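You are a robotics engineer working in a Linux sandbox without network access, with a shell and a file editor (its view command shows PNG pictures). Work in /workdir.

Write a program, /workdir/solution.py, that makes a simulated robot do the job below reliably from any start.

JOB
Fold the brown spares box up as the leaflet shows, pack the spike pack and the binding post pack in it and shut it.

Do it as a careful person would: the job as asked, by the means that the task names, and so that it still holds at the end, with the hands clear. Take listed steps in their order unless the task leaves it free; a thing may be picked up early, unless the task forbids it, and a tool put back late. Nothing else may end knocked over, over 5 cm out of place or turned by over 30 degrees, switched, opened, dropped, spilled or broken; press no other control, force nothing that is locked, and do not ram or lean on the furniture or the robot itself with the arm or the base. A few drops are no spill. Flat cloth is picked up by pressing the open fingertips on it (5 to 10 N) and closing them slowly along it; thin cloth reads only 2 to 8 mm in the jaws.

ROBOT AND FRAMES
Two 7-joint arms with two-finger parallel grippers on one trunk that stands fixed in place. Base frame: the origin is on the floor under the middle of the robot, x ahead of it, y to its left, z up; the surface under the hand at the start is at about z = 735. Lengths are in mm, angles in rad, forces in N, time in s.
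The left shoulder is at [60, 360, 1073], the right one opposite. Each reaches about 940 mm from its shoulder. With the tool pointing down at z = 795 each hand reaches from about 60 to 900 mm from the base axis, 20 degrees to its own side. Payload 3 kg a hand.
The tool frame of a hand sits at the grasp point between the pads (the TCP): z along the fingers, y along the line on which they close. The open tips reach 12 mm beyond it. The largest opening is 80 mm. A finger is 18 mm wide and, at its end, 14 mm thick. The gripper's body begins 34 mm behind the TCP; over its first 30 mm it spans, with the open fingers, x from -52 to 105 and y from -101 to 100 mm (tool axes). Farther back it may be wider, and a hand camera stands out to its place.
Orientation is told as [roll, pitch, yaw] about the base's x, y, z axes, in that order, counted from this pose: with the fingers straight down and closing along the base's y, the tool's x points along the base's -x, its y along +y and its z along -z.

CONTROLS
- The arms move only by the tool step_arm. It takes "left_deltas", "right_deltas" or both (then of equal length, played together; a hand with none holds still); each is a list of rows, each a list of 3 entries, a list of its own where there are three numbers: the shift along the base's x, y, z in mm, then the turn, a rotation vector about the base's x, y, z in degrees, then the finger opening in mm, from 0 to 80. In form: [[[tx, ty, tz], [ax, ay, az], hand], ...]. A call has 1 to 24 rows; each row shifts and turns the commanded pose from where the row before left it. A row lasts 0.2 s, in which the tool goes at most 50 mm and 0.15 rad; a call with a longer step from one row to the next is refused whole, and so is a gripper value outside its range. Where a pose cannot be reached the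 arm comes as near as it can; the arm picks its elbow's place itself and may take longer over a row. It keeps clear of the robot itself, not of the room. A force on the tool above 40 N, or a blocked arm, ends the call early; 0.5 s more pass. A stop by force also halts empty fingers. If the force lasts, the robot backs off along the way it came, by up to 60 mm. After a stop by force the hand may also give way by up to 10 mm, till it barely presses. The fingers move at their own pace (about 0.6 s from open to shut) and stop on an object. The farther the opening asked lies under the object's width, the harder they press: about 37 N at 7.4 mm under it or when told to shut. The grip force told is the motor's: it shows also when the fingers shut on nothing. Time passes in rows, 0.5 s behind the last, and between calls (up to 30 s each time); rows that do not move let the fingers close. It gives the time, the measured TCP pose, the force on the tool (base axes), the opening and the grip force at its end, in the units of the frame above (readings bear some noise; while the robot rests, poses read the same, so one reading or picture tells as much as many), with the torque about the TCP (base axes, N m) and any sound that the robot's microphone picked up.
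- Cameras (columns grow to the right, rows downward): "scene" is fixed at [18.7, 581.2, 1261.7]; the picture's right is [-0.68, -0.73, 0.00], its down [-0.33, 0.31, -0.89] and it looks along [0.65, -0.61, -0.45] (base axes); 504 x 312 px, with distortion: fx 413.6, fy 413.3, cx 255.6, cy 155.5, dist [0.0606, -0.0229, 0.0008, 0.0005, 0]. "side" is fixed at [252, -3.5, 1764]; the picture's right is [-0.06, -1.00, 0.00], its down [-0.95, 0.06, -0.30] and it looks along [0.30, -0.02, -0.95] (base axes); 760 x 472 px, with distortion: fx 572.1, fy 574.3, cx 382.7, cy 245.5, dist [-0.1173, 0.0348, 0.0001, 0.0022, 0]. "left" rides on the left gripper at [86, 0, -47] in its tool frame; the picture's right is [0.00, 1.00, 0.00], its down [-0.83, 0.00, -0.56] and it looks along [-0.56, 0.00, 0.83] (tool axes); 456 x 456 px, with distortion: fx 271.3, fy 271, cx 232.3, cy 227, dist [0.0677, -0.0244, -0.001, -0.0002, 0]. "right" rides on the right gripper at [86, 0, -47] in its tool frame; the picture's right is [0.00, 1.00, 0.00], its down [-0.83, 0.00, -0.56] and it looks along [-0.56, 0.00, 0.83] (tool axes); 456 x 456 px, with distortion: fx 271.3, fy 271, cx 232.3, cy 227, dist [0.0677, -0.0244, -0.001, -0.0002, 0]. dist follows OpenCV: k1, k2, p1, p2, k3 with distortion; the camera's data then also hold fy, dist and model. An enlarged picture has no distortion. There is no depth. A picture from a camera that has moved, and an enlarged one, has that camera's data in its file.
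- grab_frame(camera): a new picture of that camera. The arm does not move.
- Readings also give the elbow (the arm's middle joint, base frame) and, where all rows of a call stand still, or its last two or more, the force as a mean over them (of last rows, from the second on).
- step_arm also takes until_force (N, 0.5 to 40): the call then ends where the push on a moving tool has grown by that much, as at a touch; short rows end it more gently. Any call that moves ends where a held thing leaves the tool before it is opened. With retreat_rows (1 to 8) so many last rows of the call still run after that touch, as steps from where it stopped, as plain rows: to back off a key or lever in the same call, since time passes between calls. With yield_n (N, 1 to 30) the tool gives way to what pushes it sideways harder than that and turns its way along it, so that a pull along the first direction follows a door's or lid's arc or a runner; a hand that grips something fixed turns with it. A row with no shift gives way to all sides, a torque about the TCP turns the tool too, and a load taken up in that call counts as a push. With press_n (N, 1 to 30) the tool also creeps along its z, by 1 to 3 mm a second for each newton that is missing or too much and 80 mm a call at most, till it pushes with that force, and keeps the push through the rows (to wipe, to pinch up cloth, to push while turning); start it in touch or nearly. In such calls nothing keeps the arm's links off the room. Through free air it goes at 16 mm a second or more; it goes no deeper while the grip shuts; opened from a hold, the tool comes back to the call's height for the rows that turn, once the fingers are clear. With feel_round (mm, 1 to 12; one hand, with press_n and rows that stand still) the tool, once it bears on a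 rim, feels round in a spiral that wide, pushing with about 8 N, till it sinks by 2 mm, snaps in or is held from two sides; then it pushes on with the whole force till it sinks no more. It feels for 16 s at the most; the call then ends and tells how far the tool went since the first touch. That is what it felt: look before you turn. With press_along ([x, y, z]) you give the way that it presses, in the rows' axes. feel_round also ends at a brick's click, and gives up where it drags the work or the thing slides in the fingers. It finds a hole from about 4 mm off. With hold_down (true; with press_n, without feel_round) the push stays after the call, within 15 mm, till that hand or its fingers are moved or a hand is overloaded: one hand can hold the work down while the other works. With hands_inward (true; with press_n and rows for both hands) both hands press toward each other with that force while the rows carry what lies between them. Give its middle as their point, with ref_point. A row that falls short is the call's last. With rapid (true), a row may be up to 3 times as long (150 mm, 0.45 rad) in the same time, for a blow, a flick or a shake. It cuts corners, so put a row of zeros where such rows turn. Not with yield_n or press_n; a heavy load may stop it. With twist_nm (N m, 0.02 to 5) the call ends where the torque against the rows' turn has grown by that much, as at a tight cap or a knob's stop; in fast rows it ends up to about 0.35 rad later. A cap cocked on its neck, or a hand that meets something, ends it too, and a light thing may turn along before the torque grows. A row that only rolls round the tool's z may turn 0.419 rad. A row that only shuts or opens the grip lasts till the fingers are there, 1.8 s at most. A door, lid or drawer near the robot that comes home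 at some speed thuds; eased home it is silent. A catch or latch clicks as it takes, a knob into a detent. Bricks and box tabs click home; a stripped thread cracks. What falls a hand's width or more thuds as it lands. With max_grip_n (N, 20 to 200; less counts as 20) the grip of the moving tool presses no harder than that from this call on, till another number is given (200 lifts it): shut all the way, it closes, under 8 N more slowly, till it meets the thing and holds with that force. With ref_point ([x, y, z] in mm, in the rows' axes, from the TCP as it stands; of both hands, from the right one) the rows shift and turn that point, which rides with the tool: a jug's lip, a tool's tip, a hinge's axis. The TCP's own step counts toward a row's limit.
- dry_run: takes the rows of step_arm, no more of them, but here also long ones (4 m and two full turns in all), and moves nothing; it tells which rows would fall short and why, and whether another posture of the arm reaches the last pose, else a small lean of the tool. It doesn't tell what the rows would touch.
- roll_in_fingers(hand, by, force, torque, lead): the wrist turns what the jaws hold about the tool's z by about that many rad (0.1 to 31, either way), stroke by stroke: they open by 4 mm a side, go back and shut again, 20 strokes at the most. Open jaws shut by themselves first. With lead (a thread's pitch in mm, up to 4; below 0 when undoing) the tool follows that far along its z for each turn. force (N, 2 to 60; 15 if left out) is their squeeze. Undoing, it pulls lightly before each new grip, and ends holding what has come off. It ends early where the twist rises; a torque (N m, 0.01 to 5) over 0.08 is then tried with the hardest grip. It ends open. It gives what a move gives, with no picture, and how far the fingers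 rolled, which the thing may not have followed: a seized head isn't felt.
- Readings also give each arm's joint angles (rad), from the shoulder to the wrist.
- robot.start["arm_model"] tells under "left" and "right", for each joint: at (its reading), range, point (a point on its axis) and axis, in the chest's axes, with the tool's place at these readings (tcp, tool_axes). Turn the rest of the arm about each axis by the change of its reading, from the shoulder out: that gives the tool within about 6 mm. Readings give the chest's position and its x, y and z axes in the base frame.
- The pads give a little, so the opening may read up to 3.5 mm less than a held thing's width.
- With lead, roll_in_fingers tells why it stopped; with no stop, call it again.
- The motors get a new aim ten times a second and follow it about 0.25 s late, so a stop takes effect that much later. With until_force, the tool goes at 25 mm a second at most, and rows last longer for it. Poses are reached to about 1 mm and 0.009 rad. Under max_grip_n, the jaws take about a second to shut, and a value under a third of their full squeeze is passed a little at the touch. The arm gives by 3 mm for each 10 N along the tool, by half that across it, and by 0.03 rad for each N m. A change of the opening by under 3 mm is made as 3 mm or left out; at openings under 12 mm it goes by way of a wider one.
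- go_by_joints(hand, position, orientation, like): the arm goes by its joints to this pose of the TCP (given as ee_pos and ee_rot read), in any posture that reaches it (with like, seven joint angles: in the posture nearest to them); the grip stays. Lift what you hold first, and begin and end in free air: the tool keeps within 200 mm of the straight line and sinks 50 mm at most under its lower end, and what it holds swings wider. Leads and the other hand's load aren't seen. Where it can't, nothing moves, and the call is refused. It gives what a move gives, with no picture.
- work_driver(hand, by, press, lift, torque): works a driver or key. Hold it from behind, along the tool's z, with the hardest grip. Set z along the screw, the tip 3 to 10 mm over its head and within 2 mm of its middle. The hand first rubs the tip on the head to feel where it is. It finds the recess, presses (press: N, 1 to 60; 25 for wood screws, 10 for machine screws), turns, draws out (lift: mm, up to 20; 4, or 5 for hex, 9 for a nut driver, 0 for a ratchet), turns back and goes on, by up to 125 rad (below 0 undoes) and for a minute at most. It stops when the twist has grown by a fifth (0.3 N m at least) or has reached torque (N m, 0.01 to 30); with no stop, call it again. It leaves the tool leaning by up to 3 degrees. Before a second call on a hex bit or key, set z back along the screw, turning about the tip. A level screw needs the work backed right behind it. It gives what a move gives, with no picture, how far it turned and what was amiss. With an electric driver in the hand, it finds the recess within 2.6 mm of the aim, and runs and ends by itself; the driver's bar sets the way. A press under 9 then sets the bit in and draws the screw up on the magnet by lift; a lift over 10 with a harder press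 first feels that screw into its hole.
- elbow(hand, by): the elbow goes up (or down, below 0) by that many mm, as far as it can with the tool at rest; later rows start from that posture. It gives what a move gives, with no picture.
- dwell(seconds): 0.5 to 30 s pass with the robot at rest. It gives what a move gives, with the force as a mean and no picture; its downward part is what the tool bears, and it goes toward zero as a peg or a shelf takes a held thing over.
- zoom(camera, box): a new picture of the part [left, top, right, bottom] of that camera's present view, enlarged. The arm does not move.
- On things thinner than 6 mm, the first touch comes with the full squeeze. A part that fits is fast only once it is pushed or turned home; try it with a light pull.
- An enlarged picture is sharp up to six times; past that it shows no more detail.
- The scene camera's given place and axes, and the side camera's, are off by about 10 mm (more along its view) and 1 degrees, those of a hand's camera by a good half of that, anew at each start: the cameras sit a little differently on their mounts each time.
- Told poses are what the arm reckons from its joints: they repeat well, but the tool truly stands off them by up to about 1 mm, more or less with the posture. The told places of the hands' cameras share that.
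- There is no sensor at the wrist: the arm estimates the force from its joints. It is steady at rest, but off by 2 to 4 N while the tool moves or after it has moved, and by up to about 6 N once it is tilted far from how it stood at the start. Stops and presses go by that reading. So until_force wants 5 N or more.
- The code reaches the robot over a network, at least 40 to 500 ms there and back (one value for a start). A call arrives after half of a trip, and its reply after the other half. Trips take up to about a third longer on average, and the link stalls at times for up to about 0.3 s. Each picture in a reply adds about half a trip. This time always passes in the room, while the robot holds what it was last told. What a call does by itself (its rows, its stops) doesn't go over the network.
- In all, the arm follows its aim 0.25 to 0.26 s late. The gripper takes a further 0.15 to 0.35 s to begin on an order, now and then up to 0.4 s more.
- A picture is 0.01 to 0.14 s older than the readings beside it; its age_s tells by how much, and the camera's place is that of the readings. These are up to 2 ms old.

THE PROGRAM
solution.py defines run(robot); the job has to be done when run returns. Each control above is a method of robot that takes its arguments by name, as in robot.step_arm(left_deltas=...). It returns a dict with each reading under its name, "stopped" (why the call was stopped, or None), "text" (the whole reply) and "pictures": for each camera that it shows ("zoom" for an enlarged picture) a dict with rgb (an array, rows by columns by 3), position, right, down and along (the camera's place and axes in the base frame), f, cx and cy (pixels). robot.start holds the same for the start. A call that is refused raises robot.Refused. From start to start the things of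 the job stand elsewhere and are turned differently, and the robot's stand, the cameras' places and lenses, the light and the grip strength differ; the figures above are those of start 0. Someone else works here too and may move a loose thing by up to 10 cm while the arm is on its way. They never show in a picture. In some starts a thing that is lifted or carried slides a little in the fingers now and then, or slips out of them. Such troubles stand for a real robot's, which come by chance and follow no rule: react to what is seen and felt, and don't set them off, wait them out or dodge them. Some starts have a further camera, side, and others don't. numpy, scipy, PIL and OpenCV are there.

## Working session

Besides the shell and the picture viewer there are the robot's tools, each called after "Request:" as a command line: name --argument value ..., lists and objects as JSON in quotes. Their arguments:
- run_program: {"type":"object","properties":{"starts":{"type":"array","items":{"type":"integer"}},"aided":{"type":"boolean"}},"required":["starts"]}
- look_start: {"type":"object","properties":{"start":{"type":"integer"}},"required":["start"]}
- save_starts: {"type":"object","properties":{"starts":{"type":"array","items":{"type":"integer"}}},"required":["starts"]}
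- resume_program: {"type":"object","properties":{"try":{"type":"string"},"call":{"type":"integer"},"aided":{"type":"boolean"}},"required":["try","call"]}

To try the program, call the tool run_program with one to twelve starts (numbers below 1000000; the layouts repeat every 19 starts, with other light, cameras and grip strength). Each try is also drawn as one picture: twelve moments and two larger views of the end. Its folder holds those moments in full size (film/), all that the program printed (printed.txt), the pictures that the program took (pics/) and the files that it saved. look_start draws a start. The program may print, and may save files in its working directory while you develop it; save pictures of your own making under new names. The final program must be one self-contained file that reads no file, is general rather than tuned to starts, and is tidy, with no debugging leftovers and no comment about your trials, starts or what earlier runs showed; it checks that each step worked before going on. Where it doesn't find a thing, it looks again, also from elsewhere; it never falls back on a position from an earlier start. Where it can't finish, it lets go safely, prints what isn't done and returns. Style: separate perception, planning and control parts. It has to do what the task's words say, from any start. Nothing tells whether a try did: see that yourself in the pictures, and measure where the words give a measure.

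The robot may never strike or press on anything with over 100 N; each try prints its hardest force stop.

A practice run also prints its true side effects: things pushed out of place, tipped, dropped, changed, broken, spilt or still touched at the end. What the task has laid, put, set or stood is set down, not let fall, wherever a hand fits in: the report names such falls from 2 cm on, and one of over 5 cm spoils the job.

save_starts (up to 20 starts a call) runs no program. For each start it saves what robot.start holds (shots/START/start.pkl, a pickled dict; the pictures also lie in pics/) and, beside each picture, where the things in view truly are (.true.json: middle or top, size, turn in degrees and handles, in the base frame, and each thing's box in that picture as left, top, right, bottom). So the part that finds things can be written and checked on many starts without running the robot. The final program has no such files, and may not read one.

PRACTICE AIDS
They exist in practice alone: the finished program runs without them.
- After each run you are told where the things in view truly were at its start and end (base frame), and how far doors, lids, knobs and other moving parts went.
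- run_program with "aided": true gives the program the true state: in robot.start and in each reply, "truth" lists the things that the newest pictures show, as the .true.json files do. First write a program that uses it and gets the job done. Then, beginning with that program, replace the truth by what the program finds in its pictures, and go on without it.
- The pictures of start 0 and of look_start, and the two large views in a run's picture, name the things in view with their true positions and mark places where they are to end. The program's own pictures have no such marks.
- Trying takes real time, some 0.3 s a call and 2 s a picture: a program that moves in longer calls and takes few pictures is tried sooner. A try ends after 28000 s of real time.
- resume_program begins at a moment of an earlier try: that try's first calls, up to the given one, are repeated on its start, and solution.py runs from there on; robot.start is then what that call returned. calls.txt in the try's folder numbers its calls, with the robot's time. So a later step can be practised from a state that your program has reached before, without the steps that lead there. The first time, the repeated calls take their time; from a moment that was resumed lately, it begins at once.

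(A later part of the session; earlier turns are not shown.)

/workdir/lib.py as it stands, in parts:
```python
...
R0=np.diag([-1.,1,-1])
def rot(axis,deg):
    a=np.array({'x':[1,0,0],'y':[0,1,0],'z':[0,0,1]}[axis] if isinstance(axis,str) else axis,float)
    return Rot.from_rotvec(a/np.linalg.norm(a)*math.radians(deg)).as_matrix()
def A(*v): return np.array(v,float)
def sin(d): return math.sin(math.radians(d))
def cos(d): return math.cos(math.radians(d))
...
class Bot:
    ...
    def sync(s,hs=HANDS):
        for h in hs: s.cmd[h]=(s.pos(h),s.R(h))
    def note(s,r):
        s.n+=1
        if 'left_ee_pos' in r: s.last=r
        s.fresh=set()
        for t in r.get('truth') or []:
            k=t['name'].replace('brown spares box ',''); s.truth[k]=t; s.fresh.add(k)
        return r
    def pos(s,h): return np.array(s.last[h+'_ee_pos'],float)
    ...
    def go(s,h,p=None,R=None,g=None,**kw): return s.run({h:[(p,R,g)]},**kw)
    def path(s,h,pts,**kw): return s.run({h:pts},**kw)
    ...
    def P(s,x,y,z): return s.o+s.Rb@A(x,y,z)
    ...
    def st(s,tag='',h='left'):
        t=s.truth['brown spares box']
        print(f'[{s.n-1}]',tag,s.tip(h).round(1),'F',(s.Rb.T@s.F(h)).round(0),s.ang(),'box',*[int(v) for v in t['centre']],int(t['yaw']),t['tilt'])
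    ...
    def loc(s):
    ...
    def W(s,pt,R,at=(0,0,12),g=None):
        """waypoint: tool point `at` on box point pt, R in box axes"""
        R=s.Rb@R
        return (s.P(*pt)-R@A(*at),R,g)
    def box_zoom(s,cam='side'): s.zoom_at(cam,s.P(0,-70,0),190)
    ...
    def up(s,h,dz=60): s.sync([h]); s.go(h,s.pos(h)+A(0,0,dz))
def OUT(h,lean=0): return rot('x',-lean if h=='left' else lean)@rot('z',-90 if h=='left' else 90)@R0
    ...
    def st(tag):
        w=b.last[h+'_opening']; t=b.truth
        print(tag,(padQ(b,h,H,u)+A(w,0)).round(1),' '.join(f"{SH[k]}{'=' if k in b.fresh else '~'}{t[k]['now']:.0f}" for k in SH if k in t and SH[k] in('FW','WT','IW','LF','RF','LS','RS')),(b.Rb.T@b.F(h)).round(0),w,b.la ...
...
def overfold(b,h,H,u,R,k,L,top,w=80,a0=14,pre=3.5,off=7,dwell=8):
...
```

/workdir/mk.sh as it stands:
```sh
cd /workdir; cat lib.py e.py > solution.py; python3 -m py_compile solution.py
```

```bash
cd /workdir
tail -2 runs/053_start6/calls.txt; cat >> lib.py <<'EOF'
def dvec(a): return A(-cos(a),sin(a))
def lidpt(bw,ld,r=163,out=1.5):
    return A(-86,1.5)+51*dvec(bw)+r*dvec(bw+ld)+out*dvec(bw+ld-90)
def ramp(b,pt,lean,off,X=0,w=40):
    """right hand: the finger's inner side touches pt (Y,z), off mm from its tip"""
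    return b.W((X,pt[0],pt[1]),OUT('right',lean),at=(-9,0,12-off),g=w)
EOF
cat > e.py <<'EOF'
def run(robot):
    b=Bot(robot); b.grip['right']=50; b.grip['left']=45; b.loc(); h='right'
    b.up('left',90); b.sync()
    R=OUT('left',30)
    b.path('left',[b.W((0,85,110),R,at=(9,0,12),g=40),b.W((0,85,62),R,at=(9,0,12))],step=25)
    b.path('left',[b.W((0,85,54),R,at=(9,0,12))],step=4)
    b.path('left',[(None,None,None)]*6,press_n=12,hold_down=True,press_along=[0,0,-1]); b.st('hold'); b.loc()
    R=OUT(h,0)
    b.path(h,[b.W((-83,-255,75),R,g=40),b.W((-83,-255,22),R)],step=25)
    b.path(h,[(None,None,0)]); b.st('pinch',h)
    def sw(a):
        T=rot('x',-a); return b.W(A(0,-86,1.5)+T@A(-83,-169,20.5),T@R)
    b.path(h,[sw(a) for a in range(5,36,5)],step=15); b.st('35',h)
    b.path(h,[sw(a) for a in range(30,14,-5)],step=15)
    b.path(h,[(None,None,40)]); b.go(h,b.cmd[h][0]+A(0,10,60)); b.st('rest',h)
    b.path(h,[ramp(b,(-330,130),20,10),ramp(b,(-315,42),20,10)],step=25)
    b.path(h,[ramp(b,lidpt(a,0,161),20,10) for a in(13,20,30,40)],step=10); b.st('40',h)
    b.path(h,[ramp(b,lidpt(a,0,161),l,10) for a,l in((50,18),(60,15),(70,10),(80,5),(90,0))],step=12); b.st('90',h)
    b.path(h,[ramp(b,lidpt(90,a,150),0,0) for a in range(10,51,10)],step=12); b.st('140',h)
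    b.sync(['left']); b.go('left',b.pos('left')+A(0,40,25)); b.go('left',b.cmd['left'][0]+A(0,80,40)); b.st('left off',h)
    for grp in((58,66),(72,78),(82,86),(89,),(91,),(93,)):
        b.path(h,[ramp(b,lidpt(90,a,150),0,0) for a in grp],step=6); b.st(grp[-1],h)
    b.up(h,100); b.st('free',h); b.note(robot.dwell(seconds=3)); b.st('end',h); b.box_zoom('scene')
EOF
sh mk.sh
```

```text
211 456.9 s dwell
212 460.9 s step_arm
```

Request:
resume_program --try "runs/053_start6" --call 212 --aided true

```text
start 6: the program ran to its end; ended at 509 s after 26 calls; force stops 1, the hardest at 40 N; side effects: none; picture: runs/054_start6/film.png
truly, at the start (base frame, mm): brown spares box middle [590.0, -136.0, 736.0], turned 179.0 degrees; spike pack middle [610.0, 122.0, 746.0], turned -73.0 degrees; brown spares box inside top [590.0, -137.0, 738.0], turned 179.0 degrees; binding post pack middle [762.0, 206.0, 746.0], turned 168.0 degrees; oak diffuser block middle [630.0, 445.0, 760.0], turned -85.0 degrees; brown spares box right back ear middle [471.0, -246.0, 736.0], turned to 0.0 degrees (shut 90.0, open 0.0); brown spares box back wall middle [588.0, -248.0, 736.0], turned to -0.0 degrees (shut 90.0, open 0.0); brown spares box right side middle [472.0, -134.0, 736.0], turned to -0.0 degrees (shut 90.0, open 0.0); brown spares box right lid wing middle [479.0, -357.0, 736.0], turned to 0.0 degrees (shut 90.0, open 0.0); cherry diffuser block middle [755.0, 445.0, 775.0], turned -86.0 degrees; oak diffuser block middle [630.0, 525.0, 780.0], turned -90.0 degrees; brown spares box lid middle [586.0, -355.0, 736.0], turned to 0.0 degrees (shut 90.0, open 0.0); brown spares box inner wall middle [592.0, 34.0, 736.0], turned to -0.0 degrees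 (shut 90.0, open 0.0); brown spares box wall top middle [592.0, 5.0, 736.0], turned to -0.0 degrees (shut 90.0, open 0.0); brown spares box right front ear middle [474.0, -21.0, 736.0], turned to -0.0 degrees (shut 90.0, open 0.0); brown spares box left back ear middle [705.0, -249.0, 736.0], turned to 0.0 degrees (shut 90.0, open 0.0)
truly, at the end (base frame, mm): brown spares box middle [605.0, -87.0, 737.0], turned -179.0 degrees; spike pack middle [610.0, 122.0, 746.0], turned -73.0 degrees; brown spares box inside top [605.0, -89.0, 738.0], turned -179.0 degrees; binding post pack middle [762.0, 206.0, 746.0], turned 168.0 degrees; brown spares box wall top middle [604.0, -3.0, 788.0], turned to 89.5 degrees (shut 90.0, open 0.0); brown spares box inner wall middle [604.0, -7.0, 762.0], turned to 89.7 degrees (shut 90.0, open 0.0); brown spares box front wall middle [604.0, 0.0, 762.0], turned to 89.4 degrees (shut 90.0, open 0.0); brown spares box right front ear middle [542.0, -5.0, 762.0], turned to 89.6 degrees (shut 90.0, open 0.0); brown spares box left front ear middle [666.0, -3.0, 762.0], turned to 89.6 degrees (shut 90.0, open 0.0); brown spares box right side middle [513.0, -88.0, 763.0], turned to 89.2 degrees (shut 90.0, open 0.0); brown spares box left side middle [697.0, -86.0, 763.0], turned to 89.9 degrees (shut 90.0, open 0.0); brown spares box right back ear middle [543.0, -173.0, 763.0], turned to 85.7 degrees (shut 90.0, open 0.0); brown spares box left back ear middle [669.0, -172.0, 763.0], turned to 85.5 degrees (shut 90.0, open 0.0); brown spares box back wall middle [607.0, -199.0, 737.0], turned to -1.3 degrees (shut 90.0, open 0.0); brown spares box lid middle [608.0, -306.0, 737.0], turned to 1.2 degrees (shut 90.0, open 0.0); brown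 spares box right lid wing middle [521.0, -311.0, 757.0], turned to 90.0 degrees (shut 90.0, open 0.0)
truly, parts that move: brown spares box right back ear turns from 90 (shut) to 0 (open) degrees: 0 at the start, 0 to 85.8 on the way, 85.7 at the end; brown spares box back wall turns from 90 (shut) to 0 (open) degrees: -0 at the start, -1.3 to 11.7 on the way, -1.3 at the end; brown spares box right side turns from 90 (shut) to 0 (open) degrees: -0 at the start, -0 to 89.2 on the way, 89.2 at the end; brown spares box right lid wing turns from 90 (shut) to 0 (open) degrees: 0 at the start, 0 to 168.7 on the way, 90 at the end; brown spares box lid turns from 90 (shut) to 0 (open) degrees: 0 at the start, -0.1 to 17.3 on the way, 1.2 at the end; brown spares box inner wall turns from 90 (shut) to 0 (open) degrees: -0 at the start, -0 to 100.7 on the way, 89.7 at the end; brown spares box wall top turns from 90 (shut) to 0 (open) degrees: -0 at the start, -0 to 89.8 on the way, 89.5 at the end; brown spares box right front ear turns from 90 (shut) to 0 (open) degrees: -0 at the start, -0 to 89.9 on the way, 89.6 at the end
[4] hold [-0.2 76.5 58.4] F [-2. -1. 12.] LW=102 RB~86 LB=86 FL=103 RW=100 RS=89 LS=90 IW=90 WT=90 FW=90 RF=90 box 602 -92 736 -179 0
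  ! stopped in row 1 (left hand): the force on the tool passed its limit at 40 N (the readings are from after the stop); the commanded pose is now the measured one
[6] pinch [ -83.4 -254.8   21.8] F [-2. -1.  3.] LW=102 RB=86 LB~86 FL=103 RW=90 RS=89 LS=90 IW=90 WT=90 FW=89 RF=90 box 604 -91 736 -179 0
[7] 35 [ -82.8 -212.8  115.3] F [ 1. -3.  3.] BW=12 LW=102 RB=86 LB~86 LID=17 FL=103 RW=90 RS=89 LS=90 IW=90 WT=90 FW=89 RF=90 box 607 -84 744 -180 5
[10] rest [ -83.2 -234.4  125.2] F [-0. -2.  2.] LW~102 RB=86 LB=86 FL=103 RW=90 RS=89 LS=90 IW=90 WT=90 FW=89 RF=90 box 605 -88 737 -179 0
[12] 40 [  -0.4 -255.1  124.3] F [-2. -0. -1.] LW=102 RB=86 LB=86 FL=103 RW=90 RS=89 LS=90 IW=90 WT=90 FW=89 RF=90 box 605 -87 737 -179 0
[13] 90 [  0.  -97.4 204.6] F [-1. -1.  1.] LW=102 RB=86 LB=86 FL~103 RW=90 RS=89 LS=90 IW=90 WT=90 FW=89 RF=90 box 605 -87 737 -179 0
[14] 140 [  0.2  18.  150.7] F [-1. -1.  2.] LW=102 RB=86 LB=86 FL~103 RW=90 RS=89 LS=90 IW=90 WT=90 FW=89 RF=90 box 605 -87 737 -179 0
[16] left off [  0.5  17.5 150.6] F [-0. -2.  2.] LW=102 RB=86 LB=86 FL~103 RW=90 RS=89 LS=90 IW=90 WT=90 FW=89 RF=90 box 605 -87 737 -179 0
[17] 66 [  0.5  39.9 115.1] F [-1. -1.  2.] LW=102 RB=86 LB=86 FL~103 RW=90 RS=89 LS=90 IW=90 WT=90 FW=89 RF=90 box 605 -87 737 -179 0
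[18] 78 [ 0.9 49.5 86. ] F [-0. -2.  1.] LW=102 RB=86 LB=86 FL~103 RW=90 RS=89 LS=90 IW=90 WT=90 FW=89 RF=90 box 605 -87 737 -179 0
[19] 86 [ 0.6 53.7 65.4] F [-1. -1.  1.] LW=102 RB=86 LB=86 FL~103 RW=90 RS=89 LS=90 IW=90 WT=90 FW=89 RF=90 box 605 -87 737 -179 0
[20] 89 [ 1.  53.3 57.7] F [-0. -0.  0.] LW=102 RB=86 LB=86 FL~103 RW=90 RS=89 LS=90 IW=90 WT=90 FW=89 RF=90 box 605 -87 737 -179 0
[21] 91 [ 0.7 53.6 51.9] F [-1. -0.  2.] LW=102 RB=86 LB=86 FL~103 RW=90 RS=89 LS=90 IW=90 WT=90 FW=89 RF=90 box 605 -87 737 -179 0
[22] 93 [ 1.  53.5 47.3] F [-1. -1.  1.] LW=102 RB=86 LB=86 FL~103 RW=90 RS=89 LS=90 IW=90 WT=90 FW=89 RF=90 box 605 -87 737 -179 0
[23] free [  0.2  53.  146.7] F [-1. -1.  1.] LW=102 RB=86 LB=86 FL~103 RW=90 RS=89 LS=90 IW=90 WT=90 FW=89 RF=90 box 605 -87 737 -179 0
[24] end [  0.4  53.3 146.6] F [-1. -0.  2.] LW=102 RB=86 LB=86 FL~103 RW=90 RS=89 LS=90 IW=90 WT=90 FW=89 RF=90 box 605 -87 737 -179 0
```

```bash
cd /workdir && cat > e.py <<'EOF'
def run(robot):
    b=Bot(robot); b.grip['right']=50; b.grip['left']=45; b.loc(); h='right'
    b.up('left',90); b.sync()
    b.path('left',[b.W((0,40,110),OUT('left')),b.W((0,83,100),R0,g=36),b.W((0,83,50),R0)],step=30); b.loc()
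    b.path('left',[b.W((0,83,28),R0)],step=10); b.path('left',[(None,None,0)]); b.st('pinch')
    def tl(a,dz=0):
        T=rot('x',-a); return b.W(A(0,88,dz)+T@A(0,-5,28),T@R0)
    b.path('left',[tl(8)],step=3,ang=2); b.st('tilt'); print(b.truth['lid flap']['pivot'],b.P(0,-297,54))
    b.path(h,[ramp(b,(-330,130),20,10),ramp(b,(-306,45),20,16)],step=25)
    b.path(h,[ramp(b,(-296,48),20,18)],step=4); b.st('touch',h)
    b.path('left',[tl(0),tl(0,-4)],step=2,ang=2); b.st('down')
    b.path(h,[ramp(b,lidpt(a,0,161),20,12) for a in(14,20,30,40)],step=10); b.st('40',h)
    b.path(h,[ramp(b,lidpt(a,0,161),l,12) for a,l in((50,18),(60,15),(70,10),(80,5),(90,0))],step=12); b.st('90',h)
    b.path(h,[ramp(b,lidpt(90,a,150),0,0) for a in(4,8)],step=12); b.note(robot.dwell(seconds=8)); b.st('98',h)
    b.path(h,[ramp(b,lidpt(a,0,163),l,12) for a,l in((90,0),(80,5),(70,10),(60,15),(50,18),(40,20))],step=15); b.st('rest',h)
    b.path('left',[(None,None,36)]); b.up('left',70); b.loc()
    R=OUT('left',25)
    b.path('left',[b.W((0,88,110),R,at=(9,0,12),g=40),b.W((0,88,62),R,at=(9,0,12))],step=25); b.sync(['left'])
    b.path('left',[b.W((0,88,50),R,at=(9,0,12))],step=3); b.st('hold')
EOF
sh mk.sh
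```

```text
(no output)
```

Request:
resume_program --try "runs/053_start6" --call 212 --aided true

```text
start 6: the program ran to its end; ended at 504 s after 17 calls; force stops 0; side effects: spares box roll is still touched; picture: runs/055_start6/film.png
truly, at the start (base frame, mm): brown spares box middle [590.0, -136.0, 736.0], turned 179.0 degrees; spike pack middle [610.0, 122.0, 746.0], turned -73.0 degrees; brown spares box inside top [590.0, -137.0, 738.0], turned 179.0 degrees; binding post pack middle [762.0, 206.0, 746.0], turned 168.0 degrees; oak diffuser block middle [630.0, 445.0, 760.0], turned -85.0 degrees; brown spares box right back ear middle [471.0, -246.0, 736.0], turned to 0.0 degrees (shut 90.0, open 0.0); brown spares box back wall middle [588.0, -248.0, 736.0], turned to -0.0 degrees (shut 90.0, open 0.0); brown spares box right side middle [472.0, -134.0, 736.0], turned to -0.0 degrees (shut 90.0, open 0.0); brown spares box right lid wing middle [479.0, -357.0, 736.0], turned to 0.0 degrees (shut 90.0, open 0.0); cherry diffuser block middle [755.0, 445.0, 775.0], turned -86.0 degrees; oak diffuser block middle [630.0, 525.0, 780.0], turned -90.0 degrees; brown spares box lid middle [586.0, -355.0, 736.0], turned to 0.0 degrees (shut 90.0, open 0.0); brown spares box inner wall middle [592.0, 34.0, 736.0], turned to -0.0 degrees (shut 90.0, open 0.0); brown spares box wall top middle [592.0, 5.0, 736.0], turned to -0.0 degrees (shut 90.0, open 0.0); brown spares box right front ear middle [474.0, -21.0, 736.0], turned to -0.0 degrees (shut 90.0, open 0.0); brown spares box left back ear middle [705.0, -249.0, 736.0], turned to 0.0 degrees (shut 90.0, open 0.0)
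truly, at the end (base frame, mm): brown spares box middle [604.0, -93.0, 736.0], turned -179.0 degrees; spike pack middle [610.0, 122.0, 746.0], turned -73.0 degrees; brown spares box inside top [604.0, -95.0, 738.0], turned -179.0 degrees; binding post pack middle [762.0, 206.0, 746.0], turned 168.0 degrees; brown spares box wall top middle [603.0, -10.0, 788.0], turned to 88.0 degrees (shut 90.0, open 0.0); brown spares box inner wall middle [603.0, -14.0, 763.0], turned to 91.2 degrees (shut 90.0, open 0.0); brown spares box front wall middle [602.0, -6.0, 762.0], turned to 89.4 degrees (shut 90.0, open 0.0); brown spares box lid flap middle [607.0, -316.0, 894.0], turned to 102.7 degrees (shut 90.0, open 0.0); brown spares box lid middle [607.0, -278.0, 824.0], turned to 12.8 degrees (shut 90.0, open 0.0); brown spares box right lid wing middle [523.0, -268.0, 840.0], turned to 100.3 degrees (shut 90.0, open 0.0); brown spares box left lid wing middle [690.0, -265.0, 840.0], turned to 101.6 degrees (shut 90.0, open 0.0); brown spares box left side middle [695.0, -92.0, 762.0], turned to 89.9 degrees (shut 90.0, open 0.0); brown spares box right side middle [512.0, -95.0, 762.0], turned to 89.2 degrees (shut 90.0, open 0.0); brown spares box left back ear middle [668.0, -178.0, 762.0], turned to 85.9 degrees (shut 90.0, open 0.0); brown spares box right back ear middle [542.0, -179.0, 762.0], turned to 86.0 degrees (shut 90.0, open 0.0); brown spares box back wall middle [605.0, -201.0, 751.0], turned to 33.8 degrees (shut 90.0, open 0.0)
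truly, parts that move: brown spares box right back ear turns from 90 (shut) to 0 (open) degrees: 0 at the start, 0 to 88.5 on the way, 86 at the end; brown spares box back wall turns from 90 (shut) to 0 (open) degrees: -0 at the start, -2.1 to 74.9 on the way, 33.8 at the end; brown spares box right side turns from 90 (shut) to 0 (open) degrees: -0 at the start, -0 to 89.2 on the way, 89.2 at the end; brown spares box right lid wing turns from 90 (shut) to 0 (open) degrees: 0 at the start, 0 to 100.4 on the way, 100.3 at the end; brown spares box lid turns from 90 (shut) to 0 (open) degrees: 0 at the start, -1 to 30.8 on the way, 12.8 at the end; brown spares box inner wall turns from 90 (shut) to 0 (open) degrees: -0 at the start, -0 to 91.6 on the way, 91.2 at the end; brown spares box wall top turns from 90 (shut) to 0 (open) degrees: -0 at the start, -0 to 89.5 on the way, 88 at the end; brown spares box right front ear turns from 90 (shut) to 0 (open) degrees: -0 at the start, -0 to -0 on the way, -0 at the end
[4] pinch [ 0.8 82.5 29. ] F [ 0. -1.  1.] LW=102 RB=86 LB=85 FL=103 RW=100 RS=89 LS=90 IW=91 WT=90 FW=90 box 602 -93 737 -179 0
[5] tilt [ 1.3 86.5 29.5] F [ 1. -1.  1.] BW=-2 LW=102 RB=86 LB=85 FL=103 RW=100 RS=89 LS=90 IW=91 WT=90 FW=90 box 603 -91 748 -179 8
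[609.0, -390.0, 778.0] [ 606.0639542  -388.64644334  789.        ]
[7] touch [ 2.000e-01 -3.006e+02  2.850e+01] F [-3. -6.  1.] LW=102 RB=86 LB=85 FL=103 RW=100 RS=89 LS=90 IW=91 WT=89 FW=90 box 603 -88 746 -179 7
[8] down [ 2.  85.  29.2] F [-2.  7.  8.] BW=6 LW=102 RB=86 LB=85 LID=6 FL=103 RW=100 RS=89 LS=90 IW=92 WT=89 FW=90 box 603 -90 736 -179 0
[9] 40 [  -1.  -254.1  122.9] F [-3. -3. -0.] BW=20 LW=102 RB=86 LB=85 LID=26 FL=103 RW=100 RS=89 LS=90 IW=92 WT=89 FW=90 box 603 -91 737 -179 0
[10] 90 [-1.000e-01 -9.700e+01  2.024e+02] F [-1. -2.  1.] BW=67 LW=102 RB=88 LB=88 LID=31 FL=103 RW=100 RS=89 LS=90 IW=92 WT=89 FW=90 box 603 -93 737 -179 0
[12] 98 [ -0.8 -75.9 201.6] F [-1. -1.  0.] BW=75 LW=102 RB=88 LB=89 LID=28 FL=103 RW=100 RS=89 LS=90 IW=92 WT=89 FW=90 box 603 -93 736 -179 0
[13] rest [   0.3 -254.8  124.2] F [-2.  1. -0.] BW=34 LW=102 RB=86 LB=86 LID=13 FL=103 RW=100 RS=89 LS=90 IW=92 WT=89 FW=90 box 603 -93 736 -179 0
[17] hold [ 0.6 79.9 56.9] F [-0. -0.  7.] BW=34 LW=102 RB=86 LB=86 LID=13 FL=103 RW=100 RS=89 LS=90 IW=91 WT=88 FW=89 box 604 -93 736 -179 0
```

```bash
cd /workdir; ls; ls runs | tail -10
```

```text
__pycache__
e.py
lay.py
lib.py
mk.sh
mont.py
pics
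runs
shots
solution.py
start0
v
046_start6
047_start6
048_start6
049_start6
050_start6
051_start6
052_start6
053_start6
054_start6
055_start6
```

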